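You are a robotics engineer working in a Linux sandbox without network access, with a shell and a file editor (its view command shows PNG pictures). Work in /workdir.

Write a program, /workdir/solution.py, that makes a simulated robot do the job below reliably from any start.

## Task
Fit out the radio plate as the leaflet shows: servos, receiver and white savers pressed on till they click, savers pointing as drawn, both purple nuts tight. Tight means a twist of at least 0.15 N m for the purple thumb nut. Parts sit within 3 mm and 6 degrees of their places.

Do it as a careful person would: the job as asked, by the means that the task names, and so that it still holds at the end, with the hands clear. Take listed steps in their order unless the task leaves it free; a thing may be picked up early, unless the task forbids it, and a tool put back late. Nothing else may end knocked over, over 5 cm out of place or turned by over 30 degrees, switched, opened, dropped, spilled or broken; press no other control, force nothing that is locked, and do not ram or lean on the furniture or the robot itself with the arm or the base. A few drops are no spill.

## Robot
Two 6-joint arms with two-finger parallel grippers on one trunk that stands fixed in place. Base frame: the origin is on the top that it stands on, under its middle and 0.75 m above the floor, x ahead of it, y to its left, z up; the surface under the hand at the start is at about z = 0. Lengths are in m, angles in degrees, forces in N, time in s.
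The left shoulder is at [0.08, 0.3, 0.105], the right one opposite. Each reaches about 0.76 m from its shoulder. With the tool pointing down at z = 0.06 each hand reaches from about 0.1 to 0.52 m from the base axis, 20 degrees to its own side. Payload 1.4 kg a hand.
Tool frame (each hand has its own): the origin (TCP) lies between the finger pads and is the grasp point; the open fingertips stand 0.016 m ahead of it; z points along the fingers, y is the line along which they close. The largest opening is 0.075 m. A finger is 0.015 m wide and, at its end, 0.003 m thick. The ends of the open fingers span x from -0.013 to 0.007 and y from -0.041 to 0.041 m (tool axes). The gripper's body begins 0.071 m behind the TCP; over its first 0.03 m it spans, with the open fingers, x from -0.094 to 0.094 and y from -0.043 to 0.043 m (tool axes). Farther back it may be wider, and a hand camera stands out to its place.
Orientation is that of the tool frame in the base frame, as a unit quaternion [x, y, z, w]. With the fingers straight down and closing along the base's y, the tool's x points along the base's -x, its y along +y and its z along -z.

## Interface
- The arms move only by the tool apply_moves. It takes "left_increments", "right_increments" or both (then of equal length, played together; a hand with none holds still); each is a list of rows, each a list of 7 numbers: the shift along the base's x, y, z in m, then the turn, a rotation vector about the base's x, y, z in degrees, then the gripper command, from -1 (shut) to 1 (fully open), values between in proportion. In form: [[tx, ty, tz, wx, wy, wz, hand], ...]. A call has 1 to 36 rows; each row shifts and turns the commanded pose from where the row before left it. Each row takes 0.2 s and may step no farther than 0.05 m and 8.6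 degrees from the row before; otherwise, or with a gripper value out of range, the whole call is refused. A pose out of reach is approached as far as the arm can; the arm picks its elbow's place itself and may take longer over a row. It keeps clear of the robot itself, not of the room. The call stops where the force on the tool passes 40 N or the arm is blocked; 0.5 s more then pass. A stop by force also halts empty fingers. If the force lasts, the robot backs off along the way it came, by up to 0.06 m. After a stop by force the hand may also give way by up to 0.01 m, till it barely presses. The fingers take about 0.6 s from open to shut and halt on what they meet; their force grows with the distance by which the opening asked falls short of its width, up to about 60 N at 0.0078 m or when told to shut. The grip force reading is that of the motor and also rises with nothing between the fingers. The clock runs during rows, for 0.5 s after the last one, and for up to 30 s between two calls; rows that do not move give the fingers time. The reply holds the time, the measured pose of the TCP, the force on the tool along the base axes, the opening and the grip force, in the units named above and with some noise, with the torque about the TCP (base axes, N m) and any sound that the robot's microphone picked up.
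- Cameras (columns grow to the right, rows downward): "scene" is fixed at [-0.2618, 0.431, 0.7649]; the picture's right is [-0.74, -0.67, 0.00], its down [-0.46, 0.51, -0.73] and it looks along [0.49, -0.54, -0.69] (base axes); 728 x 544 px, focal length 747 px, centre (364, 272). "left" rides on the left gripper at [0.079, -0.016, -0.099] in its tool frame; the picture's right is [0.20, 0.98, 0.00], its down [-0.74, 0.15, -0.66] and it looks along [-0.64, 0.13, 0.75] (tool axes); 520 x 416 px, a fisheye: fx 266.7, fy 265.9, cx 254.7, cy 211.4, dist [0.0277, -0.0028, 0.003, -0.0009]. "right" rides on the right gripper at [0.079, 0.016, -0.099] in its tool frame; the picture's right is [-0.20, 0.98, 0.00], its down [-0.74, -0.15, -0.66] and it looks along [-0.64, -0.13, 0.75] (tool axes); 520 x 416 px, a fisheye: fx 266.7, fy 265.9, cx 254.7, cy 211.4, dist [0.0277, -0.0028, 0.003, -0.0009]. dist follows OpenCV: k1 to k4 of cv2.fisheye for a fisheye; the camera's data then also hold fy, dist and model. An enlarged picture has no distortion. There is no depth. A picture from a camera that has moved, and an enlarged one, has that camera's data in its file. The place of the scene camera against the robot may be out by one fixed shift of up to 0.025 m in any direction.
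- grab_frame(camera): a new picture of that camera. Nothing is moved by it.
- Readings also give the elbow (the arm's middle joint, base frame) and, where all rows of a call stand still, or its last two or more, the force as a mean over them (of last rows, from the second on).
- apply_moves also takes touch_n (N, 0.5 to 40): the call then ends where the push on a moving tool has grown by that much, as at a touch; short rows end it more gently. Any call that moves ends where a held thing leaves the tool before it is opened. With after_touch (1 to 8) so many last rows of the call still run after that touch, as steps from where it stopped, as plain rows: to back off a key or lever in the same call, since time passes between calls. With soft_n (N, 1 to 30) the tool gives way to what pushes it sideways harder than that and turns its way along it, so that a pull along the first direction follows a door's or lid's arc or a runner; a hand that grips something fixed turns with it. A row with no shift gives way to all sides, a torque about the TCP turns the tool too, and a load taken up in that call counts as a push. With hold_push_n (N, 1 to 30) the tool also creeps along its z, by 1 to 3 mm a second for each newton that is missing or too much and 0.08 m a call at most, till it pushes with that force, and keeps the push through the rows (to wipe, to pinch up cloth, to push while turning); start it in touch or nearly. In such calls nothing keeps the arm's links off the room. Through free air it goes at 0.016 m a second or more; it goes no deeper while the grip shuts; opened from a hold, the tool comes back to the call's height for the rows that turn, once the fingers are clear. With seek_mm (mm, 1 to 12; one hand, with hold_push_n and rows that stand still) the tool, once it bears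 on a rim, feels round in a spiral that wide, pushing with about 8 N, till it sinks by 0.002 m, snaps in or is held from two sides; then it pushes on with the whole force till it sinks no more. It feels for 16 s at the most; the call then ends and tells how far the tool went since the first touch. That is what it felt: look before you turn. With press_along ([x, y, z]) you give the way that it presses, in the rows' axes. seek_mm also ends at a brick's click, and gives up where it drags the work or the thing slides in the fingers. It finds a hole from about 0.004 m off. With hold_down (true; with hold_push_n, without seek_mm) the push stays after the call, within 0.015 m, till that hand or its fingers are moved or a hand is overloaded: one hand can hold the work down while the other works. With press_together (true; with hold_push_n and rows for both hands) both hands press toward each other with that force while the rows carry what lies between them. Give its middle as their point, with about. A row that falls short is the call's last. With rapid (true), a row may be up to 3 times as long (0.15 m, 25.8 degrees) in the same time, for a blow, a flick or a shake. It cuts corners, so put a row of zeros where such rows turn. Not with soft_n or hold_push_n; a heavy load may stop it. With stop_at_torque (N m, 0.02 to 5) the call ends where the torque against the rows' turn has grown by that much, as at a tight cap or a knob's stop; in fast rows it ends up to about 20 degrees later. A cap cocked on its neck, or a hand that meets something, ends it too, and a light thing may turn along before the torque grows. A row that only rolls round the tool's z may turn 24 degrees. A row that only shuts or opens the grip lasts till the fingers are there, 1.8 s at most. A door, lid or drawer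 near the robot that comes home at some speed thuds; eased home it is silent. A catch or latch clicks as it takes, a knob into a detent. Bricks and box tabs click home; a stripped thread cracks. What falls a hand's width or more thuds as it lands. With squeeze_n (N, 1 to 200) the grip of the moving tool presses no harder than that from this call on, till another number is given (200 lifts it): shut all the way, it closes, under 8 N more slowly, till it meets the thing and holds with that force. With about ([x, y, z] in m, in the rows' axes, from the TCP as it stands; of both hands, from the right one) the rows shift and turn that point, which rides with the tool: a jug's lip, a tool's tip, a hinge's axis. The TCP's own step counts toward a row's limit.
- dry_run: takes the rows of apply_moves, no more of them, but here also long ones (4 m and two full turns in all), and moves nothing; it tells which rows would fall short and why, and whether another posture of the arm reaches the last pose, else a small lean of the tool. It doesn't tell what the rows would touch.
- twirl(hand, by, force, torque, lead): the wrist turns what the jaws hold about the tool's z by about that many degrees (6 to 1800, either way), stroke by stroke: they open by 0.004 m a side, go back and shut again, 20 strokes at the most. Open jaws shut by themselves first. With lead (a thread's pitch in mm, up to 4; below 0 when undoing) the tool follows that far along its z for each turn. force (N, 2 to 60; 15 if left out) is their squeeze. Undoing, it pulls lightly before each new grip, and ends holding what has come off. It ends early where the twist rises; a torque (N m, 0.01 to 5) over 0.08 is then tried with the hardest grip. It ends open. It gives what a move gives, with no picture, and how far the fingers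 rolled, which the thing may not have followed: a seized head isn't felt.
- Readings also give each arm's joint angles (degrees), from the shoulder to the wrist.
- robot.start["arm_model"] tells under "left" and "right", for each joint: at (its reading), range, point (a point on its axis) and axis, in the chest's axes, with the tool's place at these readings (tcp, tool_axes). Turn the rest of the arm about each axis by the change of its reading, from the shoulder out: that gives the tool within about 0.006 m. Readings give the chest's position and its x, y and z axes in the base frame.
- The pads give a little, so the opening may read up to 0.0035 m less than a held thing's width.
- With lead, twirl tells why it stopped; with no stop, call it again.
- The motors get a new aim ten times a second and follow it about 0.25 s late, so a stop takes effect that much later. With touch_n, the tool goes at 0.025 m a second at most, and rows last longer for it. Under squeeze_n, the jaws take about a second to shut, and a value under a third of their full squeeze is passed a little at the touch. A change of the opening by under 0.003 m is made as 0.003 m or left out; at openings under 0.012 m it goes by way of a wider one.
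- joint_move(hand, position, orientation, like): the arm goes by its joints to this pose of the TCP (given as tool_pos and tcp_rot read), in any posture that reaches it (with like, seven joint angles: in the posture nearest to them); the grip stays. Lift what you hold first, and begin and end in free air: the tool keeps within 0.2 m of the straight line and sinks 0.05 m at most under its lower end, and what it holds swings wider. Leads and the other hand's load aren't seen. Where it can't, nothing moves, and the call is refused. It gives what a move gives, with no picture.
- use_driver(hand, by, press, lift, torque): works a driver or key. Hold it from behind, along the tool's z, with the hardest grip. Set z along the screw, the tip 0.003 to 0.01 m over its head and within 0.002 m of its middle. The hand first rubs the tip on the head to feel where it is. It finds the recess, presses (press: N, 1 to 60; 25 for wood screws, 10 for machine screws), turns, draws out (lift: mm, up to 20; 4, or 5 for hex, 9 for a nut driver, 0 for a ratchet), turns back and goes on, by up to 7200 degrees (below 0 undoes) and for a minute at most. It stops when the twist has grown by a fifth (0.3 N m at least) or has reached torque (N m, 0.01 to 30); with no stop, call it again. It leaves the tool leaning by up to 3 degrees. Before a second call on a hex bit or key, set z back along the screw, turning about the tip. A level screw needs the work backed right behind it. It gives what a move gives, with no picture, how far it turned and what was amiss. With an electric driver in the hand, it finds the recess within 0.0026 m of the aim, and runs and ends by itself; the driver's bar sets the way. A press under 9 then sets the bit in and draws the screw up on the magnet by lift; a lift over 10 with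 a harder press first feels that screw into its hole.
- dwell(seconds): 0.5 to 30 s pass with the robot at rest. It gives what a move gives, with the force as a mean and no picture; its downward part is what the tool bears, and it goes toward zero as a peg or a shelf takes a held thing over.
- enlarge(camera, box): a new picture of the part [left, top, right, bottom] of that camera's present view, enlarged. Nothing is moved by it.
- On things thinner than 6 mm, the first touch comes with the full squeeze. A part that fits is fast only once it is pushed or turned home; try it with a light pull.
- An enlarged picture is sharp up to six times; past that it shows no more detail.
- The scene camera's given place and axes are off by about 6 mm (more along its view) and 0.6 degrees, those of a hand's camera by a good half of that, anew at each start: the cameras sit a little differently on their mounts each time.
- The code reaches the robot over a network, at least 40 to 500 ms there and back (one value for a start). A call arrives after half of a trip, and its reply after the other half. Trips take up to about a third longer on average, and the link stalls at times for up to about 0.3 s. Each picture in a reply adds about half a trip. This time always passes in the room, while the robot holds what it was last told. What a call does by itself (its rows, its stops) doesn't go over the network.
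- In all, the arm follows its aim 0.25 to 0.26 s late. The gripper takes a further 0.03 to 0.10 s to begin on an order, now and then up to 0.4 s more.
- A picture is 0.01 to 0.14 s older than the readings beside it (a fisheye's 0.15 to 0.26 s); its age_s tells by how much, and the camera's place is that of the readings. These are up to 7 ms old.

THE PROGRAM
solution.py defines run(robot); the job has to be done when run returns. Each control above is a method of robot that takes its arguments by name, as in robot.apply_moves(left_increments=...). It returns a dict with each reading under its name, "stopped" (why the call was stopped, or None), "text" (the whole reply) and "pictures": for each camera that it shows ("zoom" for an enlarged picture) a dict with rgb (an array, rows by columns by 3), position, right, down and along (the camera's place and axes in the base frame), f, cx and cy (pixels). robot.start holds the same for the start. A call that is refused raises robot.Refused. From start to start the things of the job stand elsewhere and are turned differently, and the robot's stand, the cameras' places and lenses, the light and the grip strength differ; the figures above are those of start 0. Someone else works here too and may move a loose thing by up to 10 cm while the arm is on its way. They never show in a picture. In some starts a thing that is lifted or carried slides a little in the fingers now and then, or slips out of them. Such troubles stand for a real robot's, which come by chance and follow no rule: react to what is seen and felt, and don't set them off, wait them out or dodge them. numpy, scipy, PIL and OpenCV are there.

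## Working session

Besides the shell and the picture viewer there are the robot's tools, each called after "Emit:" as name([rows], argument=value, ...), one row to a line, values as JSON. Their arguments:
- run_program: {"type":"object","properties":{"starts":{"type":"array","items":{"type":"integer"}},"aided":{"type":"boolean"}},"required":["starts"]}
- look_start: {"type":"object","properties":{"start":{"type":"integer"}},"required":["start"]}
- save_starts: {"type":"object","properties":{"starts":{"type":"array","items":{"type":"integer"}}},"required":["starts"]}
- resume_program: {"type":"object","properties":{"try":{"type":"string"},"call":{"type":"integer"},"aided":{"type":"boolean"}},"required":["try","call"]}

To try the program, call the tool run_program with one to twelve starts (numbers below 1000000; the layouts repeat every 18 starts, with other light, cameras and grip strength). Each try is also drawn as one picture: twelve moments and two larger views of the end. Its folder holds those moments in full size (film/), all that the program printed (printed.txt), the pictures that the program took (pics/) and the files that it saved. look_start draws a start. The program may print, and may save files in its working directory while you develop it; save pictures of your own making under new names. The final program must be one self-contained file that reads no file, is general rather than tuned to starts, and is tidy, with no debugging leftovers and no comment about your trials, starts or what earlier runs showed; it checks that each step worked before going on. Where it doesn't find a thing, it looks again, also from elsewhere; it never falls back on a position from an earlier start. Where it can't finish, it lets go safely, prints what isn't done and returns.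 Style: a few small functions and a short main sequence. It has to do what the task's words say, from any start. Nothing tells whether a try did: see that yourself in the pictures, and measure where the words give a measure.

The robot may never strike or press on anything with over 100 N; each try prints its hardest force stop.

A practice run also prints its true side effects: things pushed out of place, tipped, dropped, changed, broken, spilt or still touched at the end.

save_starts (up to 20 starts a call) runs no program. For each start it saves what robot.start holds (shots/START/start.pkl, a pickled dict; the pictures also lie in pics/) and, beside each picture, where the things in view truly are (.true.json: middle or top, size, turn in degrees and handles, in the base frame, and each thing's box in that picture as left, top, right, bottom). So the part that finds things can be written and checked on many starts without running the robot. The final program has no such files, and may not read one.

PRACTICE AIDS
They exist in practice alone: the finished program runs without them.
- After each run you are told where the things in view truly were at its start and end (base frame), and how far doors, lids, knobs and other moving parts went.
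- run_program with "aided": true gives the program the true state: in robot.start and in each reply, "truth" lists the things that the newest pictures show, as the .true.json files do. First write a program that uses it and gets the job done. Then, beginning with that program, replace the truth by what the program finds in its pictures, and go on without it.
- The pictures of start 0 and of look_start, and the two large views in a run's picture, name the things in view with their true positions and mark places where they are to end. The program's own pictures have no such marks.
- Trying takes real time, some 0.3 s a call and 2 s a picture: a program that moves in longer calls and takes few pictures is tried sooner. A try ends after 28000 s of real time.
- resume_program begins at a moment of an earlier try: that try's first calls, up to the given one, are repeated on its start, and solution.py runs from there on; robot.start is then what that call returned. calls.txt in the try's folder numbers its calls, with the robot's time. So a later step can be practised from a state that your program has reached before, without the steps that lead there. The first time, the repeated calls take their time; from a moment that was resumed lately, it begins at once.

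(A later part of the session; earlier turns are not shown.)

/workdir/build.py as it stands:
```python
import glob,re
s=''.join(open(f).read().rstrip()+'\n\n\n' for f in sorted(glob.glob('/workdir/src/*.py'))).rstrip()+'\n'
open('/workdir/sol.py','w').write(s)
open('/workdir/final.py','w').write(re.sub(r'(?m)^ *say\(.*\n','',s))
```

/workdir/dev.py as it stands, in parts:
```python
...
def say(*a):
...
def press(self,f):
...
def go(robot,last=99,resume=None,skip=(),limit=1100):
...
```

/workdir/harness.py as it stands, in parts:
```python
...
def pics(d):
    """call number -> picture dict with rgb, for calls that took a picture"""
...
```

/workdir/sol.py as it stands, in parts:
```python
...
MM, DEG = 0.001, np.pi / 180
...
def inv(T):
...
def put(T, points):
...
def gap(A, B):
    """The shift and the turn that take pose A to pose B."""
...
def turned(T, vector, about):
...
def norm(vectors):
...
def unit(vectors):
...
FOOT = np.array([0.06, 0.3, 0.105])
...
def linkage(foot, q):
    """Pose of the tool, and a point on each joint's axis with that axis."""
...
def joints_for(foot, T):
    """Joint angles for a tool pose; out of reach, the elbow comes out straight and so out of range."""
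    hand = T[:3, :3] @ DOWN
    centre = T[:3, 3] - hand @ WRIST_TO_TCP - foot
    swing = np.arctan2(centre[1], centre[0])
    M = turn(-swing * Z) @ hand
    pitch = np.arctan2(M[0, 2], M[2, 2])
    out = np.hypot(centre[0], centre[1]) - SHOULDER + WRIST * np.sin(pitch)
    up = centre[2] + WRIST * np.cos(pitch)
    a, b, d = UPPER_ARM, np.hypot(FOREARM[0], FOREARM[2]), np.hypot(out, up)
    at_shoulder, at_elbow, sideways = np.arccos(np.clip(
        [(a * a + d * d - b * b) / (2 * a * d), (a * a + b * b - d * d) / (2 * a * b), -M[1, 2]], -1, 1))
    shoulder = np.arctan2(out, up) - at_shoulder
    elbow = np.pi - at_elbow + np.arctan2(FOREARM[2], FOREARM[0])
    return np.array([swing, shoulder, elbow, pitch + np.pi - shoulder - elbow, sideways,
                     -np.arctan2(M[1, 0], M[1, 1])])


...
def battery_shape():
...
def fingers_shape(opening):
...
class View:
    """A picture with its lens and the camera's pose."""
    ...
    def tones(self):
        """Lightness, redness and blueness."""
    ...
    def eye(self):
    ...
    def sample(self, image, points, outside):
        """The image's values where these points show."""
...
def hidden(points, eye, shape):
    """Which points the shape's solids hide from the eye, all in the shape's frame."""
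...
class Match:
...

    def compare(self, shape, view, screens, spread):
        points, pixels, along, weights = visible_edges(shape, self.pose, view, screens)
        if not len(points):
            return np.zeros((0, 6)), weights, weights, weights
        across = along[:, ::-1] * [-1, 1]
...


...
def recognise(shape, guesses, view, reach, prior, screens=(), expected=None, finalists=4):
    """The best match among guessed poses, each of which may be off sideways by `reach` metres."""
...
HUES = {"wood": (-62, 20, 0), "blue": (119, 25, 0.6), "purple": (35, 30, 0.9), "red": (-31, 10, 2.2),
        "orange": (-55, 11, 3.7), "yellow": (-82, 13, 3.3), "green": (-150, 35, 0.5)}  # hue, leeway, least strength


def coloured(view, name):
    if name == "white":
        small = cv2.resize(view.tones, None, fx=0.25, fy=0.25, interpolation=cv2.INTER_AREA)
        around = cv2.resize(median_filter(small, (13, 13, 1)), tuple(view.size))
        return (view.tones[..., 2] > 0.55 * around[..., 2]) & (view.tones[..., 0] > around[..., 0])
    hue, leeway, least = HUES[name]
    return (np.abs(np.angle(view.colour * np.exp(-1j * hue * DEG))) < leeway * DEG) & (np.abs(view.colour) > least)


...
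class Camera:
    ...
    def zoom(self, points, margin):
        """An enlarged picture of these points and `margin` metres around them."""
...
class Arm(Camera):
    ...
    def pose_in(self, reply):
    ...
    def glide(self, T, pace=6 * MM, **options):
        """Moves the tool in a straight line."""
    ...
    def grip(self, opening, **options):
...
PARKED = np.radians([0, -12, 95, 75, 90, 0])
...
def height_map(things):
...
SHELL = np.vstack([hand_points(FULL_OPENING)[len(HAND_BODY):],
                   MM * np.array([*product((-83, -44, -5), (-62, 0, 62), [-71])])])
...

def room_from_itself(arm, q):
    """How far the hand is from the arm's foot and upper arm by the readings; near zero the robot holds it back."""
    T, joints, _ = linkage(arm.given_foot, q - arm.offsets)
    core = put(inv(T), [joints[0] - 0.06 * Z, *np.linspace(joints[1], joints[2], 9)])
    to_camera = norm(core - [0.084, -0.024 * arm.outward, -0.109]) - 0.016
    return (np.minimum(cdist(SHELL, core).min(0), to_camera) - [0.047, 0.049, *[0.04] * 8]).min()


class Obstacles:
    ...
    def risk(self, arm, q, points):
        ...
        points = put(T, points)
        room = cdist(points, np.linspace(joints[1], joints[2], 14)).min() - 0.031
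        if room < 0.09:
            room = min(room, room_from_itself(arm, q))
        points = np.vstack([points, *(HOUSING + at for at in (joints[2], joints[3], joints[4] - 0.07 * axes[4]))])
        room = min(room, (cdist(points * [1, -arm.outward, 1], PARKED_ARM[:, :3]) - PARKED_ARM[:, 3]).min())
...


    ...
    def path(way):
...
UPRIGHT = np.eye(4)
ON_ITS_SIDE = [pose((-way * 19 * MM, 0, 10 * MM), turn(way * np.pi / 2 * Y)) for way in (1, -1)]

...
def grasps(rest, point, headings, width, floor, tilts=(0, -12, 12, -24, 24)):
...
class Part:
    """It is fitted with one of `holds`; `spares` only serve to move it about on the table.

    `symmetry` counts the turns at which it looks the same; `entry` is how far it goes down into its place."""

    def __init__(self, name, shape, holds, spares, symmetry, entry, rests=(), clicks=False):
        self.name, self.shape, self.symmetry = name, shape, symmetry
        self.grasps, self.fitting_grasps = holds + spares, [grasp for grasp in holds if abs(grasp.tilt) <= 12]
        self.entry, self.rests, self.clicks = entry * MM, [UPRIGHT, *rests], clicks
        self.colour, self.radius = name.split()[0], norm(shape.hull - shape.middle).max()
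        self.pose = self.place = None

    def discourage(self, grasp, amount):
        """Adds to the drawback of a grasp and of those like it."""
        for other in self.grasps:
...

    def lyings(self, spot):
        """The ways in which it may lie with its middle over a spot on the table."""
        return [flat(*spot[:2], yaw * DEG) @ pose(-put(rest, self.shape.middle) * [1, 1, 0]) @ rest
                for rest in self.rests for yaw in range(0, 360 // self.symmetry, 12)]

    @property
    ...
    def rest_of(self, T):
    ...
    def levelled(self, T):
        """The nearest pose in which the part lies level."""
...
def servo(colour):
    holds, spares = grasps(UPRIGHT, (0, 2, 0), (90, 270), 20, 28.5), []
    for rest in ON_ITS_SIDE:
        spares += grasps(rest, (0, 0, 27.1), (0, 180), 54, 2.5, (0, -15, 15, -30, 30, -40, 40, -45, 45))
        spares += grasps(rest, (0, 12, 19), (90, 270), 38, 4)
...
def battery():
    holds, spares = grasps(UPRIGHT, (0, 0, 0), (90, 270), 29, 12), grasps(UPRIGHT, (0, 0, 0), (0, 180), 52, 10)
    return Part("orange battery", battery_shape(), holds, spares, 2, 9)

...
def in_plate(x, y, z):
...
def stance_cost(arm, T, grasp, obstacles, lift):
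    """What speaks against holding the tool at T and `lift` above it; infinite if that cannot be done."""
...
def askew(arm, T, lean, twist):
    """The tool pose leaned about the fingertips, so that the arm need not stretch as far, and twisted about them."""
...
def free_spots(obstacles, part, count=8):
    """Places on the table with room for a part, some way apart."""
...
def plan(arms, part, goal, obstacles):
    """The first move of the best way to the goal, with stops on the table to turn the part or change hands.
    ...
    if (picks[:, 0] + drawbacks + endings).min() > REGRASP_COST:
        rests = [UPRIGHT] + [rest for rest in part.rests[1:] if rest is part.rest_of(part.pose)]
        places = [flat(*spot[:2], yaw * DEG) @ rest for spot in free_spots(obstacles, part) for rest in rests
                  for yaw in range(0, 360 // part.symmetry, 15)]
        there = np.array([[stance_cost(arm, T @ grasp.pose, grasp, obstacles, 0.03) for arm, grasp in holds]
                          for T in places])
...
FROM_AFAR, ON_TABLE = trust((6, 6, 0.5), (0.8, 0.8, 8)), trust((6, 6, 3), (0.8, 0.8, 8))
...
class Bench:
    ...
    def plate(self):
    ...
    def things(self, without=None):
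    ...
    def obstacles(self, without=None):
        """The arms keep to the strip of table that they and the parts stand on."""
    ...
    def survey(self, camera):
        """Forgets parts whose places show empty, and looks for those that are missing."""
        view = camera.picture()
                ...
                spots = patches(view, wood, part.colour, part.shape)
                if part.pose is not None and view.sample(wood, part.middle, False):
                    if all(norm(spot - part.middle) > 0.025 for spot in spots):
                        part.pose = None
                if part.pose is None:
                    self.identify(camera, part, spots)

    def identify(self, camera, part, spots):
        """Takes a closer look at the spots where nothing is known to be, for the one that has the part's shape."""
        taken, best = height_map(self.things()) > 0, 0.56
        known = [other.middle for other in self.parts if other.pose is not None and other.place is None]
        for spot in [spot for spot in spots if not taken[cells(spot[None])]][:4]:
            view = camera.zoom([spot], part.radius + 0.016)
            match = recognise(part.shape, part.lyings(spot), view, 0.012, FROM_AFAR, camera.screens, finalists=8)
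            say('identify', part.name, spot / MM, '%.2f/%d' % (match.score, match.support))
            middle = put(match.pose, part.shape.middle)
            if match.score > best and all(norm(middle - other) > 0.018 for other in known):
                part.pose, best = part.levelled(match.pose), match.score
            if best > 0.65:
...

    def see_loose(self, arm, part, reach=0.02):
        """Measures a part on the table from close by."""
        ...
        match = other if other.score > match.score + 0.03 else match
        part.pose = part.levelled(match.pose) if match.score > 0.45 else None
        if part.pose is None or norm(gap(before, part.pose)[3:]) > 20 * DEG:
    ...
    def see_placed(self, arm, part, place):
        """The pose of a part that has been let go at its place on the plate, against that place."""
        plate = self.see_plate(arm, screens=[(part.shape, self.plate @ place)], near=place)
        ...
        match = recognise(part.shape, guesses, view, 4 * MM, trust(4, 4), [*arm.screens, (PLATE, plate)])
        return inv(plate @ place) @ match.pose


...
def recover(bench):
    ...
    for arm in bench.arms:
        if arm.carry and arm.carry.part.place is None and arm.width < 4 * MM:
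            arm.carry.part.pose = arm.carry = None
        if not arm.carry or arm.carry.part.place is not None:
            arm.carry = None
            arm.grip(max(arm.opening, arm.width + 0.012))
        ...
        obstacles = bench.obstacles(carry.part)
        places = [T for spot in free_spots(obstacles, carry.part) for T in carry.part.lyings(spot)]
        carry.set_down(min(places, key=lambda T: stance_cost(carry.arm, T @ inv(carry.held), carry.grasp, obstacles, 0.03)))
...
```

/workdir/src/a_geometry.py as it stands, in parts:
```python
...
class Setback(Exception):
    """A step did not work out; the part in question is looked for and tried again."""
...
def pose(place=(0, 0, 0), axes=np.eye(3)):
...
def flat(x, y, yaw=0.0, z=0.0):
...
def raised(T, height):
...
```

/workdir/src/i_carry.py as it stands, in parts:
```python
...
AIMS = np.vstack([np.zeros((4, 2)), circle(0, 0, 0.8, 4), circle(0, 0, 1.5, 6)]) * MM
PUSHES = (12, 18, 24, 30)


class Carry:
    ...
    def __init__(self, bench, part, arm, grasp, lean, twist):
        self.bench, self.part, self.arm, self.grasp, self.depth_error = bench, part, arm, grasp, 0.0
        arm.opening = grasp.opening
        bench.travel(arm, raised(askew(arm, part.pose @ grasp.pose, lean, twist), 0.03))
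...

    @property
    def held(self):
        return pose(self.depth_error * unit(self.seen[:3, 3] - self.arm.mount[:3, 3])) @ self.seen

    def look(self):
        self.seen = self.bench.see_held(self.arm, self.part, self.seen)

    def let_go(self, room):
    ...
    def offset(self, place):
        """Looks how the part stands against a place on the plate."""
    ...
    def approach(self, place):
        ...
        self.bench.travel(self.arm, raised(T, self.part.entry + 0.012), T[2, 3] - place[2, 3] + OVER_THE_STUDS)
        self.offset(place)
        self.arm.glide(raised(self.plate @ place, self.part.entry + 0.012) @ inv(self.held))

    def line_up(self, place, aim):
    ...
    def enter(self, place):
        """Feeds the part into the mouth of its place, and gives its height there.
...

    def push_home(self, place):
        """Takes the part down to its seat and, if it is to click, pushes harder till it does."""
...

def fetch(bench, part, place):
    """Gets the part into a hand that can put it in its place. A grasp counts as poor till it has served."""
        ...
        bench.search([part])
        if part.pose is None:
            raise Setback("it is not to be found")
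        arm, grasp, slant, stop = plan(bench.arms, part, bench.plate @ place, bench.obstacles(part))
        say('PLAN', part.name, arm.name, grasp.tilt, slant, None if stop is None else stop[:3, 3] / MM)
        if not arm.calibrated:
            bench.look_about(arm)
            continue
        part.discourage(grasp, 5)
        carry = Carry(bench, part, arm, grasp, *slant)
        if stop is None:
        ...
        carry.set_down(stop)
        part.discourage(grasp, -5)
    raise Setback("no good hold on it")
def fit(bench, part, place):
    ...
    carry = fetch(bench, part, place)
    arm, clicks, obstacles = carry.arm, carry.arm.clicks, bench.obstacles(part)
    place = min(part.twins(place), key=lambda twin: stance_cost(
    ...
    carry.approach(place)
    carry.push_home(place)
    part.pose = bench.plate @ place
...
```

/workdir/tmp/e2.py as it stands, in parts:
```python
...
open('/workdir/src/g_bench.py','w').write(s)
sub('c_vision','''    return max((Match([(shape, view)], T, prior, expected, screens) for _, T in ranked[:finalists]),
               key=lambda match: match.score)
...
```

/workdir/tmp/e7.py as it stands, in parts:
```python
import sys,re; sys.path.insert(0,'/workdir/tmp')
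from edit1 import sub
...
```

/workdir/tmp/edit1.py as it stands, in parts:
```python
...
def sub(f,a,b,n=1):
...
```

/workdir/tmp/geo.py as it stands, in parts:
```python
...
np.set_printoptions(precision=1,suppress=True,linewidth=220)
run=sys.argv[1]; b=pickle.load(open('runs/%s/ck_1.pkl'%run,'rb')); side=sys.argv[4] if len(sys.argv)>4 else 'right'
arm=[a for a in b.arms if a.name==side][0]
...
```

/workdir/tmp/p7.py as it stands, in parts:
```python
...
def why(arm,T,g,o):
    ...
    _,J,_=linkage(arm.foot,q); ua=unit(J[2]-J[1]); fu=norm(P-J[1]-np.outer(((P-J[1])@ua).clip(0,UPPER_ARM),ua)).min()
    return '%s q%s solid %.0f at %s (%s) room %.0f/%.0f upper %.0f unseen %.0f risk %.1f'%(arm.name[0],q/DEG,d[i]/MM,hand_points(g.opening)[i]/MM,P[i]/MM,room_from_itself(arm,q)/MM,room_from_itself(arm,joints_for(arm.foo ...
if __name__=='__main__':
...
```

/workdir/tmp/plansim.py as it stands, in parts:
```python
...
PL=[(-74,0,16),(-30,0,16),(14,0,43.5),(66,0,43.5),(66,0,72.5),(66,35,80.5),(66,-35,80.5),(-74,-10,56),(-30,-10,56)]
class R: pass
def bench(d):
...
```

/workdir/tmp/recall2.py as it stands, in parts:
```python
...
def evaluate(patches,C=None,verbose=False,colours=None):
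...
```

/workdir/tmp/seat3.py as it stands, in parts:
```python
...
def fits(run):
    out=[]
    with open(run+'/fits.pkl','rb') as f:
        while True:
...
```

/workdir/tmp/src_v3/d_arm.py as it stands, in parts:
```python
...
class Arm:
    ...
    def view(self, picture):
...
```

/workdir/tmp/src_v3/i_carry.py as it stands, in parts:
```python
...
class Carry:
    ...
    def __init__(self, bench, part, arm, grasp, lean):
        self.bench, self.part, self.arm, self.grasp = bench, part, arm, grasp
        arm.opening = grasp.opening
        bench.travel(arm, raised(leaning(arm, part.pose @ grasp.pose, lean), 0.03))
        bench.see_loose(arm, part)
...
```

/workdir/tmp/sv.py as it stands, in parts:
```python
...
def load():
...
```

```bash
cd /workdir; cat > tmp/recall3.py <<'E'
import sys; sys.path.insert(0,'tmp')
from recall2 import *
def around(view,img):
    small=cv2.resize(img,None,fx=.25,fy=.25,interpolation=cv2.INTER_AREA)
    return cv2.resize(median_filter(small,(13,13,1)[:img.ndim]),tuple(view.size))
old=sol.coloured
for factor,floor,lee in ((1.4,.7,15),(1.3,.65,15)):
    def col(view,name):
        if name in('white','wood'): return old(view,name)
        hue,leeway,least=HUES[name]
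        if name=='yellow': leeway=lee
        if not hasattr(view,'ar'): view.ar=around(view,np.abs(view.colour).astype(np.float32))
        return (np.abs(np.angle(view.colour*np.exp(-1j*hue*DEG)))<leeway*DEG)&(np.abs(view.colour)>(factor*view.ar).clip(floor*least,least))
    sol.coloured=col; print(factor,floor); m=evaluate(sol.patches,colours=('yellow','orange','red'))
print([x for x in m if x[3]=='yellow'])
E
time ./py tmp/recall3.py
```

```text
1.4 0.7
('orange', False) 84/99 false per picture 1.6
('orange', True) 25/25 false per picture 2.5
('red', False) 95/112 false per picture 0.1
('red', True) 25/26 false per picture 0.0
('yellow', False) 78/83 false per picture 0.9
('yellow', True) 26/26 false per picture 1.7
never []
once Counter({'orange': 3, 'red': 1})
1.3 0.65
('orange', False) 83/99 false per picture 2.3
('orange', True) 25/25 false per picture 4.0
('red', False) 95/112 false per picture 0.1
('red', True) 25/26 false per picture 0.0
('yellow', False) 78/83 false per picture 1.0
('yellow', True) 26/26 false per picture 1.8
never []
once Counter({'orange': 3, 'red': 1})
[('034_start61', 83, 'left', 'yellow', array([ 203., -348.,    4.]), array([318., 301.])), ('034_start63', 95, 'left', 'yellow', array([ 365., -363.,    4.]), array([289., 263.])), ('037_start87', 47, 'right', 'yellow', array([ 226., -369.,    4.]), array([5., 5.])), ('037_start87', 98, 'left', 'yellow', array([ 226., -369.,    4.]), array([318., 298.])), ('037_start89', 110, 'left', 'yellow', array([ 257., -350.,    4.]), array([284., 317.]))]
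real	0m43.474s
user	1m13.632s
sys	0m1.838s
```

```bash
cd /workdir; cat > tmp/other.py <<'E'
from sol import *; from harness import load; import sys,pickle
np.set_printoptions(precision=0,suppress=True,linewidth=220)
def room(arm,other,q,qo):
    T,joints,_=linkage(arm.given_foot,q); _,jo,_=linkage(other.given_foot,qo)
    core=put(inv(T),[jo[0]-0.06*Z,*np.linspace(jo[1],jo[2],9)])
    cam=norm(core-[0.084,-0.024*arm.outward,-0.109])-0.016; R=[0.047,0.049,*[0.04]*8]
    return (cdist(SHELL,core).min(0)-R)/MM,(cam-R)/MM
run='037_start87'; b=pickle.load(open('runs/%s/ck_1.pkl'%run,'rb')); R,Lf=b.arms
for n,name,k,r in load('runs/'+run):
    if 'out of reach' in r.get('text',''):
        q=joints_for(Lf.given_foot,Lf.pose_in(r)); qo=joints_for(R.given_foot,R.pose_in(r))
        print(n,q/DEG,*room(Lf,R,q,qo),r['text'].split('row ')[2][:70])
print(b.parts[3].middle/MM, R.foot/MM, Lf.foot/MM)
E
./py tmp/other.py; ./py tmp/p7.py 037_start87 3 | cut -c1-200
```

```text
436 [-80.  42.  56.  52. 105.  30.] [ 39.  22.  26.  20.  16.  27.  49.  77. 107. 137.] [178. 151. 160. 165. 175. 189. 206. 226. 248. 272.] 1: the arm would meet the robot's body; short by 0.027 m and 1.0 degre
446 [-80.  42.  57.  51. 105.  30.] [ 40.  24.  27.  21.  18.  30.  53.  80. 110. 140.] [179. 153. 163. 168. 178. 191. 209. 229. 251. 275.] 1: the arm would meet the robot's body; short by 0.023 m and 1.0 degre
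456 [-80.  42.  57.  51. 105.  30.] [ 38.  23.  26.  20.  16.  29.  52.  80. 110. 141.] [177. 152. 161. 166. 176. 190. 208. 228. 250. 275.] 1: the arm would meet the other arm; short by 0.024 m and 1.0 degrees)
466 [-80.  42.  57.  52. 105.  30.] [ 38.  22.  26.  20.  16.  27.  50.  77. 107. 138.] [177. 151. 160. 165. 175. 189. 206. 226. 248. 272.] 1: the arm would meet the other arm; short by 0.025 m and 1.0 degrees)
475 [-80.  42.  54.  55. 105.  30.] [ 49.  29.  33.  27.  21.  26.  44.  70.  99. 128.] [187. 159. 166. 168. 176. 188. 203. 222. 243. 266.] 36: the arm would meet the other arm; short by 0.007 m and 0.0 degrees
485 [-80.  42.  57.  51. 105.  30.] [ 38.  22.  26.  20.  16.  28.  51.  79. 109. 139.] [177. 151. 161. 166. 176. 190. 207. 227. 250. 274.] 1: the arm would meet the robot's body; short by 0.025 m and 1.0 degre
495 [-80.  43.  56.  52. 105.  30.] [ 38.  22.  25.  19.  15.  28.  52.  80. 109. 139.] [177. 152. 161. 166. 176. 190. 207. 227. 250. 274.] 1: the arm would meet the other arm; short by 0.024 m and 1.0 degrees)
498 [-80.  43.  56.  52. 105.  30.] [ 37.  21.  24.  18.  15.  29.  53.  81. 110. 141.] [176. 151. 160. 166. 176. 190. 207. 228. 250. 274.] 2: the arm would meet the other arm; short by 0.004 m and 0.0 degrees)
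499 [-80.  43.  56.  52. 105.  30.] [ 37.  21.  24.  18.  15.  29.  53.  81. 110. 141.] [176. 151. 160. 166. 176. 190. 207. 228. 250. 274.] 1: the arm would meet the other arm; short by 0.027 m and 1.0 degrees)
502 [-80.  44.  55.  53. 105.  30.] [ 37.  21.  23.  17.  15.  30.  54.  83. 113. 143.] [176. 151. 160. 166. 176. 190. 208. 228. 251. 275.] 2: the arm would meet the other arm; short by 0.005 m and 0.0 degrees)
503 [-80.  44.  55.  53. 105.  30.] [ 37.  21.  23.  17.  15.  30.  54.  83. 113. 143.] [176. 150. 160. 166. 176. 190. 208. 229. 251. 276.] 1: the arm would meet the other arm; short by 0.028 m and 1.0 degrees)
506 [-80.  44.  55.  53. 105.  30.] [ 36.  20.  23.  16.  14.  29.  54.  82. 112. 143.] [175. 150. 160. 165. 175. 190. 207. 228. 250. 275.] 2: the arm would meet the other arm; short by 0.005 m and 0.0 degrees)
507 [-80.  44.  55.  53. 105.  30.] [ 36.  20.  23.  16.  14.  29.  54.  82. 112. 143.] [175. 150. 160. 165. 175. 190. 207. 228. 250. 275.] 1: the arm would meet the other arm; short by 0.028 m and 1.0 degrees)
510 [-80.  44.  54.  53. 105.  30.] [ 36.  20.  23.  16.  14.  29.  54.  83. 112. 143.] [175. 150. 160. 165. 175. 190. 207. 228. 250. 275.] 2: the arm would meet the other arm; short by 0.005 m and 0.0 degrees)
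511 [-80.  44.  54.  53. 105.  30.] [ 36.  20.  23.  16.  14.  29.  54.  83. 112. 143.] [175. 150. 160. 165. 176. 190. 207. 228. 251. 275.] 1: the arm would meet the other arm; short by 0.027 m and 1.0 degrees)
514 [-80.  44.  55.  53. 105.  30.] [ 36.  20.  23.  16.  14.  29.  54.  83. 112. 143.] [175. 150. 160. 165. 176. 190. 208. 228. 251. 275.] 2: the arm would meet the other arm; short by 0.005 m and 0.0 degrees)
515 [-80.  44.  55.  53. 105.  30.] [ 36.  20.  23.  16.  14.  29.  54.  83. 113. 143.] [175. 150. 160. 165. 176. 190. 208. 228. 251. 275.] 1: the arm would meet the other arm; short by 0.03 m and 1.0 degrees)

518 [-80.  44.  55.  53. 105.  30.] [ 36.  20.  23.  16.  14.  30.  54.  83. 113. 143.] [175. 150. 160. 165. 176. 190. 208. 228. 251. 275.] 2: the arm would meet the other arm; short by 0.005 m and 0.0 degrees)
519 [-80.  44.  55.  53. 105.  30.] [ 36.  20.  23.  16.  14.  30.  54.  83. 113. 144.] [175. 150. 160. 165. 176. 190. 208. 228. 251. 275.] 1: the arm would meet the other arm; short by 0.028 m and 1.0 degrees)
520 [-80.  44.  55.  53. 105.  30.] [ 36.  20.  23.  16.  14.  30.  54.  83. 113. 144.] [175. 150. 160. 165. 176. 190. 208. 228. 251. 275.] 1: the arm would meet the other arm; short by 0.026 m and 1.0 degrees)
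[ 139. -230.   14.] [  53. -303.   98.] [ 76. 296. 103.]
037_start87 orange battery [ 139. -230.   15.] 154.87132467422845 plate [ 333. -135.] -90.55347142995439
29 [-0. -1. 13.] 12 r q[ -3. -61. 159.  77.  79. 113.] solid 98 at [-51. -40. -34.] ([  78. -267.   52.]) room -21/-31 upper 21 unseen -8 risk 22.9 inf
29 [-0. -1. 15.] 24 r q[-46. -54. 163.  80.  68.  67.] solid 113 at [-45. -37. -28.] ([  81. -267.   37.]) room -40/-22 upper 4 unseen 6 risk 30.8 inf
29 [ 0.  1. 12.] 0 r q[ 48. -26. 147.  59.  90. -17.] solid 28 at [ 78.  30. -94.] ([  79. -289.  122.]) room -38/-25 upper 10 unseen -12 risk 13.7 inf
29 [ 0.  1. 13.] -12 r q[ 42. -41. 152.  58.  85. -22.] solid 50 at [100.  30. -94.] ([  61. -327.  100.]) room -31/-28 upper 14 unseen -12 risk 14.4 inf
29 [ 0.  1. 13.] 12 r q[ 51. -11. 140.  62.  93. -13.] solid 8 at [100.  30. -94.] ([  80. -286.  142.]) room -22/-14 upper 13 unseen -12 risk 9.6 inf
29 [ 0.  1. 14.] -24 r q[ 31. -57. 156.  60.  77. -32.] solid 67 at [ 78.  30. -94.] ([  63. -323.   83.]) room -15/-22 upper 33 unseen -12 risk 12.5 inf
29 [ 0.  1. 15.] 24 r q[ 54.   3. 134.  67.  95. -10.] solid -20 at [-7. 25. 16.] ([ 119. -214.   12.]) room -6/-1 upper 29 unseen -12 risk 6.2 inf
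52 [-1.  0. 10.] 0 r q[ 65. -41. 153.  67.  90. -90.] solid -18 at [ 5. 34. 16.] ([ 131. -263.   10.]) room -32/-23 upper 35 unseen 21 risk 33.3 inf
52 [-1.  0. 11.] -12 r q[  44.  -37.  151.   71.   79. -112.] solid -18 at [ 5. 34. 16.] ([ 130. -263.   10.]) room -29/-26 upper 31 unseen 21 risk 14.2 inf
52 [-1.  0. 11.] 12 r q[ 86. -36. 154.  66. 101. -68.] solid -18 at [-7. 37. 16.] ([ 119. -261.   10.]) room -23/-26 upper 37 unseen 18 risk 31.8 inf
52 [-1.  0. 13.] 24 r q[101. -24. 154.  64. 109. -51.] solid 61 at [  6.  60. -65.] ([  90. -273.   89.]) room -21/-21 upper 33 unseen 16 risk 14.0 inf
52 [ 1. -0. 10.] 0 r q[ 24. -31. 149.  61.  90.  49.] solid -18 at [ 5. 34. 16.] ([ 148. -196.   10.]) room -20/-18 upper 31 unseen 21 risk 9.8 inf
52 [ 1. -0. 11.] -12 r q[ 39. -40. 152.  63. 101.  64.] solid 55 at [  6. -62. -71.] ([  91. -275.   95.]) room -30/-27 upper 22 unseen 18 risk 14.0 inf
52 [ 1. -0. 11.] 12 r q[ 13. -18. 146.  62.  83.  38.] solid -18 at [-7. 37. 16.] ([ 160. -199.   10.]) room -6/-7 upper 45 unseen 21 risk 6.2 inf
52 [ 1. -0. 12.] -24 r q[ 61. -42. 153.  67. 114.  85.] solid 72 at [  6. -59. -59.] ([  81. -267.   78.]) room -29/-33 upper 22 unseen 16 risk 32.5 inf
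52 [ 1. -0. 13.] 24 r q[  7.  -5. 142.  64.  78.  30.] solid -18 at [-7. 37. 16.] ([ 160. -199.   10.]) room 10/3 upper 58 unseen 21 risk 3.1 52.9
29 [-0. -1. 14.] -24 l q[-79.  53.  50.  57. 104.  33.] solid -20 at [ 5. 23. 16.] ([ 162. -234.   12.]) room 200/177 upper 239 unseen -12 risk 5.0 60.7
52 [ 1. -0. 12.] -24 l q[-85.  61.  34.  72.  69. -57.] solid 72 at [  6. -59. -59.] ([  81. -267.   78.]) room 212/170 upper 226 unseen 16 risk 12.2 inf
```

```bash
cd /workdir; cp -r src tmp/src_v4; cat tmp/edit1.py; cat > tmp/ink.py <<'E'
from sol import *; from harness import *; import sys,pickle,glob,os
np.set_printoptions(precision=2,suppress=True,linewidth=220)
def fits(run):
    out=[]
    with open(run+'/fits.pkl','rb') as f:
        while True:
            try: out.append(pickle.load(f))
            except EOFError: return out
LABEL=np.dstack([*np.meshgrid(np.arange(-6,6,.25),np.arange(-23,23,.25)),np.full((184,48),29)])*MM
ROLLS=[turned(np.eye(4),k*np.pi/2*Y,14.5*MM*Z) for k in (0,1,-1,2)]
for run in sorted(glob.glob('runs/03[3-7]*')):
    if not os.path.exists(run+'/fits.pkl'): continue
    P=pics(run)
    for f in fits(run):
        if f['what']=='see_loose' and f['shape']=='battery' and f['score']>.45:
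            v=View(rgb(P[f['n']]),f['cam']); s=''
            for R in ROLLS:
                T=f['pose']@R; pts=put(T,LABEL); facing=T[:3,2]@unit(v.eye-pts[92,24])
                if facing>.1:
                    light=v.sample(v.tones[...,0],pts,1).astype(np.float32); bh=cv2.morphologyEx(light,cv2.MORPH_BLACKHAT,np.ones((9,9)))/light
                    hid=hidden(put(inv(f['tool']),pts.reshape(-1,3)),put(inv(f['tool']),v.eye),fingers_shape(f['width'])).mean()
                    s+=' | up %.0f facing %.2f hid %.2f ink %s'%(T[2,2],facing,hid,np.array([(bh>t).mean() for t in (.03,.05,.1)]))
            print(run[5:],f['n'],'%.2f'%f['score'],s)
E
./py tmp/ink.py
```

```text
import re
def sub(f,a,b,n=1):
    p='/workdir/src/'+f+'.py'; s=open(p).read(); assert s.count(a)>=1,(f,a); assert n==0 or s.count(a)==n,(f,a,s.count(a)); open(p,'w').write(s.replace(a,b))
034_start54 230 0.74  | up 1 facing 0.85 hid 0.00 ink [0.14 0.13 0.1 ]
034_start55 208 0.85  | up 1 facing 0.87 hid 0.00 ink [0.14 0.12 0.1 ]
034_start57 365 0.68  | up 1 facing 0.86 hid 0.00 ink [0.13 0.12 0.09]
034_start58 249 0.84  | up 1 facing 0.84 hid 0.00 ink [0.14 0.13 0.1 ]
034_start60 278 0.66  | up 1 facing 0.86 hid 0.00 ink [0.14 0.12 0.09]
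034_start61 385 0.83  | up 1 facing 0.85 hid 0.00 ink [0.14 0.13 0.1 ]
034_start62 242 0.78  | up 1 facing 0.98 hid 0.00 ink [0.13 0.12 0.1 ]
034_start62 259 0.80  | up 1 facing 0.86 hid 0.00 ink [0.14 0.12 0.1 ]
034_start63 278 0.75  | up 1 facing 0.84 hid 0.00 ink [0.13 0.12 0.1 ]
034_start64 302 0.82  | up 1 facing 0.82 hid 0.00 ink [0.07 0.04 0.01]
034_start65 230 0.78  | up 1 facing 0.83 hid 0.00 ink [0.14 0.13 0.1 ]
037_start73 225 0.87  | up 1 facing 0.84 hid 0.00 ink [0.14 0.13 0.1 ]
037_start73 244 0.77  | up 1 facing 0.84 hid 0.00 ink [0. 0. 0.]
037_start74 213 0.80  | up 1 facing 0.84 hid 0.00 ink [0.14 0.13 0.1 ]
037_start77 239 0.70  | up 1 facing 0.84 hid 0.00 ink [0.14 0.12 0.1 ]
037_start80 371 0.62  | up 1 facing 0.98 hid 0.00 ink [0.13 0.11 0.09]
037_start80 389 0.68  | up 1 facing 0.84 hid 0.00 ink [0.14 0.12 0.09]
037_start80 426 0.64  | up 1 facing 0.84 hid 0.00 ink [0.14 0.12 0.09]
037_start82 277 0.83  | up 1 facing 0.83 hid 0.00 ink [0.14 0.12 0.11]
037_start82 301 0.83  | up 1 facing 0.84 hid 0.00 ink [0. 0. 0.]
037_start83 212 0.82  | up 1 facing 0.87 hid 0.00 ink [0.14 0.12 0.1 ]
037_start84 205 0.83  | up 1 facing 0.86 hid 0.00 ink [0.14 0.12 0.1 ]
037_start86 295 0.80  | up 1 facing 0.84 hid 0.00 ink [0.13 0.12 0.09]
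037_start86 337 0.69  | up 1 facing 0.84 hid 0.00 ink [0.13 0.12 0.1 ]
037_start88 205 0.82  | up 1 facing 0.85 hid 0.00 ink [0.13 0.12 0.09]
037_start89 273 0.85  | up 1 facing 0.70 hid 0.00 ink [0.14 0.13 0.11]
```

```bash
cd /workdir; cat > tmp/e40.py <<'E'
import sys; sys.path.insert(0,'/workdir/tmp')
from edit1 import sub
# --- colour
sub('c_vision','''def coloured(view, name):
    if name == "white":
        small = cv2.resize(view.tones, None, fx=0.25, fy=0.25, interpolation=cv2.INTER_AREA)
        around = cv2.resize(median_filter(small, (13, 13, 1)), tuple(view.size))
        return (view.tones[..., 2] > 0.55 * around[..., 2]) & (view.tones[..., 0] > around[..., 0])
    hue, leeway, least = HUES[name]
    return (np.abs(np.angle(view.colour * np.exp(-1j * hue * DEG))) < leeway * DEG) & (np.abs(view.colour) > least)
''','''def surroundings(image):
    small = cv2.resize(image.astype(np.float32), None, fx=0.25, fy=0.25, interpolation=cv2.INTER_AREA)
    return cv2.resize(median_filter(small, 13), image.shape[::-1])


def coloured(view, name):
    light, blueness, strength = view.tones[..., 0], view.tones[..., 2], np.abs(view.colour)
    if name == "white":
        return (blueness > 0.55 * surroundings(blueness)) & (light > surroundings(light))
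    hue, leeway, least = HUES[name]
    strong = strength > (1.4 * surroundings(strength)).clip(0.7 * least, least)
    return strong & (np.abs(np.angle(view.colour * np.exp(-1j * hue * DEG))) < leeway * DEG)
''')
sub('c_vision','"yellow": (-82, 13, 3.3)','"yellow": (-82, 15, 3.3)')
sub('c_vision','''    def compare(self, shape, view, screens, spread):''','''    @property
    def merit(self):
        """The score, which counts for less where little of the model is in sight."""
        return self.score * min(1, self.support / 110)

    def compare(self, shape, view, screens, spread):''')
# --- the other arm
sub('e_room','''def room_from_itself(arm, q):
    """How far the hand is from the arm's foot and upper arm by the readings; near zero the robot holds it back."""
    T, joints, _ = linkage(arm.given_foot, q - arm.offsets)
    core = put(inv(T), [joints[0] - 0.06 * Z, *np.linspace(joints[1], joints[2], 9)])
    to_camera = norm(core - [0.084, -0.024 * arm.outward, -0.109]) - 0.016
    return (np.minimum(cdist(SHELL, core).min(0), to_camera) - [0.047, 0.049, *[0.04] * 8]).min()
''','''def core_of(joints):
    """Points through an arm's foot and upper arm."""
    return np.array([joints[0] - 0.06 * Z, *np.linspace(joints[1], joints[2], 9)])


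PARKED_CORE, CORE_RADII = core_of(linkage(FOOT, PARKED)[1]), np.array([0.047, 0.049, *[0.04] * 8])


def room_from_robot(arm, q):
    """How far the hand is from both feet and upper arms by the readings; near zero the robot holds it back."""
    T, joints, _ = linkage(arm.given_foot, q - arm.offsets)
    cores = put(inv(T), [*core_of(joints), *PARKED_CORE * [1, -arm.outward, 1]])
    to_camera = norm(cores - [0.084, -0.024 * arm.outward, -0.109]) - 0.016
    return (np.minimum(cdist(SHELL, cores).min(0), to_camera) - np.r_[CORE_RADII, CORE_RADII + 0.018]).min()
''')
sub('e_room','''        room = cdist(points, np.linspace(joints[1], joints[2], 14)).min() - 0.031
        if room < 0.09:
            room = min(room, room_from_itself(arm, q))
''','''        room = cdist(points, np.linspace(joints[1], joints[2], 14)).min() - 0.031
        if room < 0.09 or T[1, 3] * arm.outward < -0.05:
            room = min(room, room_from_robot(arm, q))
''')
sub('f_parts','room_from_itself','room_from_robot')
# --- battery rolls
sub('f_parts','''ON_ITS_SIDE = [pose''','''ROLLS = [turned(UPRIGHT, k * np.pi / 2 * Y, 14.5 * MM * Z) for k in (1, -1, 2)]
PRINTED_AREA = np.dstack([*np.meshgrid(np.arange(-6, 6, 0.25), np.arange(-23, 23, 0.25)), np.full((184, 48), 29)]) * MM
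STEEP_TILTS = (0, -15, 15, -30, 30, -40, 40, -45, 45)
ON_ITS_SIDE = [pose''')
sub('f_parts','''    `symmetry` counts the turns at which it looks the same; `entry` is how far it goes down into its place."""

    def __init__(self, name, shape, holds, spares, symmetry, entry, rests=(), clicks=False):''','''    `symmetry` counts the turns at which it looks the same; `entry` is how far it goes down into its place.
    Besides upright it can lie in `rests`, and in `rolls`, which only its print tells from upright."""

    def __init__(self, name, shape, holds, spares, symmetry, entry, rests=(), rolls=(), clicks=False):''')
sub('f_parts','''        self.entry, self.rests, self.clicks = entry * MM, [UPRIGHT, *rests], clicks
''','''        self.entry, self.clicks = entry * MM, clicks
        self.rests, self.unlike_rests, self.rolls = [UPRIGHT, *rests, *rolls], [UPRIGHT, *rests], rolls
''')
sub('f_parts','''    def lyings(self, spot):
        """The ways in which it may lie with its middle over a spot on the table."""
        return [flat(*spot[:2], yaw * DEG) @ pose(-put(rest, self.shape.middle) * [1, 1, 0]) @ rest
                for rest in self.rests for yaw in range(0, 360 // self.symmetry, 12)]
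''','''    def lyings(self, spot, rests=None, step=12):
        """The ways in which it may lie with its middle over a spot on the table."""
        return [flat(*spot[:2], yaw * DEG) @ pose(-put(rest, self.shape.middle) * [1, 1, 0]) @ rest
                for rest in rests or self.unlike_rests
                for yaw in range(0, 360 // (self.symmetry if rest is UPRIGHT else 1), step)]

    def rolled_as_printed(self, T, view):
        """The roll of T that has the print where it shows, or else out of sight, on a side rather than below."""
        def likelihood(rolled):
            points = put(rolled, PRINTED_AREA)
            if unit(view.eye - points.mean((0, 1))) @ rolled[:3, 2] < 0.4:
                return 0.015 + 0.001 * round(rolled[2, 2])
            light = view.sample(view.tones[..., 0], points, 1).astype(np.float32)
            return (cv2.morphologyEx(light, cv2.MORPH_BLACKHAT, np.ones((9, 9))) > 0.03 * light).mean()

        return max((T @ roll for roll in (UPRIGHT, *self.rolls)), key=likelihood) if self.rolls else T
''')
sub('f_parts','(90, 270), 20, 28.5), []','(90, 270), 20, 29.5), []')
sub('f_parts','54, 2.5, (0, -15, 15, -30, 30, -40, 40, -45, 45))','54, 2.5, STEEP_TILTS)')
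sub('f_parts','''    holds, spares = grasps(UPRIGHT, (0, 0, 0), (90, 270), 29, 12), grasps(UPRIGHT, (0, 0, 0), (0, 180), 52, 10)
    return Part("orange battery", battery_shape(), holds, spares, 2, 9)''','''    holds, spares = grasps(UPRIGHT, (0, 0, 0), (90, 270), 29, 12.5), []
    for rest in (UPRIGHT, *ROLLS):
        spares += grasps(rest, (0, 0, 14.5), (0, 180), 52, 8, STEEP_TILTS)
        spares += [grasp for y in (-14, 14) for grasp in grasps(rest, (0, y, 14.5), (90, 270), 29, 10, (0, -24, 24))]
    return Part("orange battery", battery_shape(), holds, spares, 2, 9, rolls=ROLLS)''')
sub('f_parts','''        rests = [UPRIGHT] + [rest for rest in part.rests[1:] if rest is part.rest_of(part.pose)]
        places = [flat(*spot[:2], yaw * DEG) @ rest for spot in free_spots(obstacles, part) for rest in rests
                  for yaw in range(0, 360 // part.symmetry, 15)]
''','''        now = part.rest_of(part.pose)
        rests = [rest for rest in part.rests if rest is now or rest[2, 2] > now[2, 2] + 0.5]
        places = [T for spot in free_spots(obstacles, part) for T in part.lyings(spot, rests, 15)]
''')
sub('k_main','for T in carry.part.lyings(spot)]','for T in carry.part.lyings(spot, carry.part.rests)]')
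sub('k_main','''        if arm.carry and arm.carry.part.place is None and arm.width < 4 * MM:
            arm.carry.part.pose = arm.carry = None
        if not arm.carry or arm.carry.part.place is not None:
''','''        if not arm.carry or arm.carry.part.place is not None or arm.width < 4 * MM:
''')
# --- survey
sub('g_bench','''        """Forgets parts whose places show empty, and looks for those that are missing."""''','''        """Looks for the parts that are missing, and for those whose places show empty."""''')
sub('g_bench','''                if part.pose is not None and view.sample(wood, part.middle, False):
                    if all(norm(spot - part.middle) > 0.025 for spot in spots):
                        part.pose = None
                if part.pose is None:
                    self.identify(camera, part, spots)
''','''                if part.pose is None:
                    self.identify(camera, part, spots)
                elif view.sample(wood, part.middle, False) and all(norm(spot - part.middle) > 0.025 for spot in spots):
                    self.identify(camera, part, [part.middle, *spots])
''')
sub('g_bench','''        taken, best = height_map(self.things()) > 0, 0.56
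        known = [other.middle for other in self.parts if other.pose is not None and other.place is None]
''','''        taken, best, reach = height_map(self.things(part)) > 0, 0.56, max(0.012, part.radius / 2)
        known = [put(T, shape.middle) for shape, T in self.things(part)]
''')
sub('g_bench','''            view = camera.zoom([spot], part.radius + 0.016)
            match = recognise(part.shape, part.lyings(spot), view, 0.012, FROM_AFAR, camera.screens, finalists=8)''','''            view = camera.zoom([spot], part.radius + reach + 0.004)
            match = recognise(part.shape, part.lyings(spot), view, reach, FROM_AFAR, camera.screens, finalists=8)''')
sub('g_bench','''            if match.score > best and all(norm(middle - other) > 0.018 for other in known):
                part.pose, best = part.levelled(match.pose), match.score''','''            if match.merit > best and all(norm(middle - other) > 0.018 for other in known):
                part.pose, best = part.levelled(match.pose), match.merit''')
sub('g_bench','''        part.pose = part.levelled(match.pose) if match.score > 0.45 else None''','''        part.pose = part.rolled_as_printed(part.levelled(match.pose), view) if match.merit > 0.45 else None''')
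sub('g_bench','''        """The pose of a part that has been let go at its place on the plate, against that place."""''','''        """Checks a part that has been let go at its place; how far it is from the camera is the least sure."""''')
sub('g_bench','''        return inv(plate @ place) @ match.pose
''','''        part.pose = self.plate @ inv(plate) @ match.pose
        off, ray = gap(plate @ place, match.pose), unit(match.pose[:3, 3] - view.eye)
        say('placed', off / U, norm(off[:3] - 0.6 * (off[:3] @ ray) * ray) / MM)
        if norm(off[:3] - 0.6 * (off[:3] @ ray) * ray) > 3 * MM or norm(off[3:]) > 5 * DEG:
            raise Setback("it does not lie in its place")
''')
# --- pressing
sub('i_carry','PUSHES = (12, 18, 24, 30)\n','')
sub('i_carry','''        self.bench, self.part, self.arm, self.grasp, self.depth_error = bench, part, arm, grasp, 0.0
''','''        self.bench, self.part, self.arm, self.grasp = bench, part, arm, grasp
        self.depth_error, self.clicks_before = 0.0, arm.clicks
''')
sub('i_carry','''    def look(self):''','''    @property
    def clicked(self):
        return self.arm.clicks > self.clicks_before

    def look(self):''')
sub('i_carry','''        self.offset(place)
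        self.arm.glide(raised(self.plate @ place, self.part.entry + 0.012) @ inv(self.held))''','''        self.offset(place)
        self.part.pose = self.bench.plate @ place
        self.arm.glide(raised(self.plate @ place, self.part.entry + 0.012) @ inv(self.held))''')
s=open('/workdir/src/i_carry.py').read()
a=s.index('    def push_home'); b=s.index('def fetch')
s=s[:a]+'''    def seat(self, place):
        """Takes the part down to its seat."""
        for _ in range(2):
            height = self.enter(place)
            self.arm.glide(raised(self.arm.tool, -height - 0.002), 3 * MM)
            self.arm.press(12 if self.part.clicks else 4)
            if self.clicked or norm(self.offset(place)[:3]) < 5 * MM:
                return
            self.arm.glide(raised(self.arm.tool, self.part.entry + 0.004), 3 * MM)
        raise Setback("it does not go home")

    def take_higher(self):
        """Lets the seated part settle and grips it higher up, in case the fingertips bear on the plate."""
        higher = raised(self.arm.tool, 3.5 * MM)
        self.arm.grip(self.arm.width + 8 * MM)
        self.arm.glide(higher, 1.5 * MM)
        self.arm.grip(0)
        self.arm.glide(raised(self.arm.tool, -2 * MM), 1.5 * MM)

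    def click(self):
        """Pushes harder and harder till the part clicks."""
        for push, force in enumerate((18, 24, 18, 24, 30)):
            if push == 2 and not self.clicked:
                self.take_higher()
            if not self.clicked:
                self.arm.press(force)


'''+s[b:]
a=s.index('    carry.push_home(place)')
s=s[:a]+'''    carry.seat(place)
    if part.clicks:
        carry.click()
    carry.let_go(0.008)
    if not part.clicks:
        bench.see_placed(arm, part, place)
    elif not carry.clicked:
        raise Setback("it has not clicked")
    part.place = place
'''
open('/workdir/src/i_carry.py','w').write(s)
sub('i_carry','arm, clicks, obstacles = carry.arm, carry.arm.clicks, bench.obstacles(part)','arm, obstacles = carry.arm, bench.obstacles(part)')
sub('i_carry','''        part.discourage(grasp, 5)
''','''        doubt = 5 + grasp.drawback
        part.discourage(grasp, doubt)
''')
sub('i_carry','part.discourage(grasp, -5)','part.discourage(grasp, -doubt)')
E
python3 tmp/e40.py && python3 build.py && sed -i "s/^watch(Bench,'see_placed'.*/watch(Bench,'see_placed',lambda o,*a:'')/" dev.py && sed -i 's/room_from_itself/room_from_robot/g' tmp/p7.py && time ./py tmp/plansim.py 037_start87 037_start82 037_start80
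```

```text
8 r54/40(3,2)>r20/0(0,0) | r38/-12(0,0)>r54/-45(2,1)>r20/0(0,1) | ? | r29/24(5,0)>r29/0(0,0) | ? | r24/0(1,1) st216 | r24/12(6,0) st216 | r15/0(0,0) | r15/0(0,0)
10 r54/-45(2,1)>r20/0(1,2) | l54/-45(10,3)>r20/0(0,1) | r36/0(0,1) | r29/0(2,1) | r18/0(1,1) | r24/0(0,1) st234 | r24/0(0,1) st237 | r15/0(0,0) | r15/0(1,1)
15 r54/-45(2,2)>r20/0(1,1) | r54/-40(2,2)>r20/0(0,2) | r26/0(0,1) | r52/30(2,1)>r29/0(0,1) | r18/0(14,1) | r24/0(1,1) st213 | r24/0(0,1) st234 | r15/0(2,1) | r15/0(0,0)
real	0m43.706s
user	0m43.629s
sys	0m0.196s
```

```bash
cd /workdir; cat > tmp/e41.py <<'E'
import sys; sys.path.insert(0,'/workdir/tmp')
from edit1 import sub
sub('f_parts','''        return [flat(*spot[:2], yaw * DEG) @ pose(-put(rest, self.shape.middle) * [1, 1, 0]) @ rest
                for rest in rests or self.unlike_rests
                for yaw in range(0, 360 // (self.symmetry if rest is UPRIGHT else 1), step)]
''','''        rests = rests or self.unlike_rests
        return [flat(*spot[:2], yaw * DEG) @ pose(-put(rest, self.shape.middle) * [1, 1, 0]) @ rest
                for rest in rests for yaw in range(0, 360 // (self.symmetry if len(rests) == 1 else 1), step)]
''')
E
python3 tmp/e41.py && python3 build.py; cat > tmp/p9.py <<'E'
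import sys; sys.path.insert(0,'tmp')
from plansim import *
for d in ('037_start73','037_start82','037_start87'):
  for k in range(3):
    b=bench('runs/'+d)
    for p,pl in zip(b.parts[:3],PL): p.place=in_plate(*pl)
    part=b.parts[3]; part.pose=part.pose@ROLLS[k]; place=in_plate(*PL[3]); s=''; t=time.time()
    for _ in range(5):
        o=b.obstacles(part); arm,g,lean,stop=plan(b.arms,part,b.plate@place,o)
        c1=stance_cost(arm,askew(arm,part.pose@g.pose,*lean),g,o,.03)
        s+='%s%d/%d(%.0f)'%(arm.name[0],g.width/MM,g.tilt,c1)
        if stop is None: break
        s+='(%.0f)>'%stance_cost(arm,stop@g.pose,g,o,.03); part.pose=stop
    print(d,k,s,'%.0fs'%(time.time()-t),flush=True)
E
./py tmp/p9.py
```

```text
037_start73 0 r29/0(0)(0)>r52/-45(2)(2)>r29/0(0) 13s
037_start73 1 r52/-45(2)(2)>r29/0(0) 6s
037_start73 2 r52/-45(2)(2)>r52/40(2)(2)>r29/0(0) 18s
037_start82 0 r29/0(7)(0)>r52/-45(2)(2)>r29/0(0) 14s
037_start82 1 r29/0(7)(0)>r52/-45(2)(2)>r29/0(0) 15s
037_start82 2 r29/0(7)(0)>r52/-45(2)(2)>r52/40(3)(2)>r29/0(0) 35s
037_start87 0 r52/30(2)(1)>r52/40(1)(2)>r29/0(0) 17s
037_start87 1 r52/40(3)(2)>r29/0(0) 9s
037_start87 2 r52/40(3)(2)>r52/40(3)(2)>r29/0(0) 25s
```

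```bash
cd /workdir; cat > solution.py <<'E'
import sys; sys.path.insert(0,'/workdir')
import dev
def run(robot): dev.go(robot,limit=1500)
E
```

```text
(no output)
```

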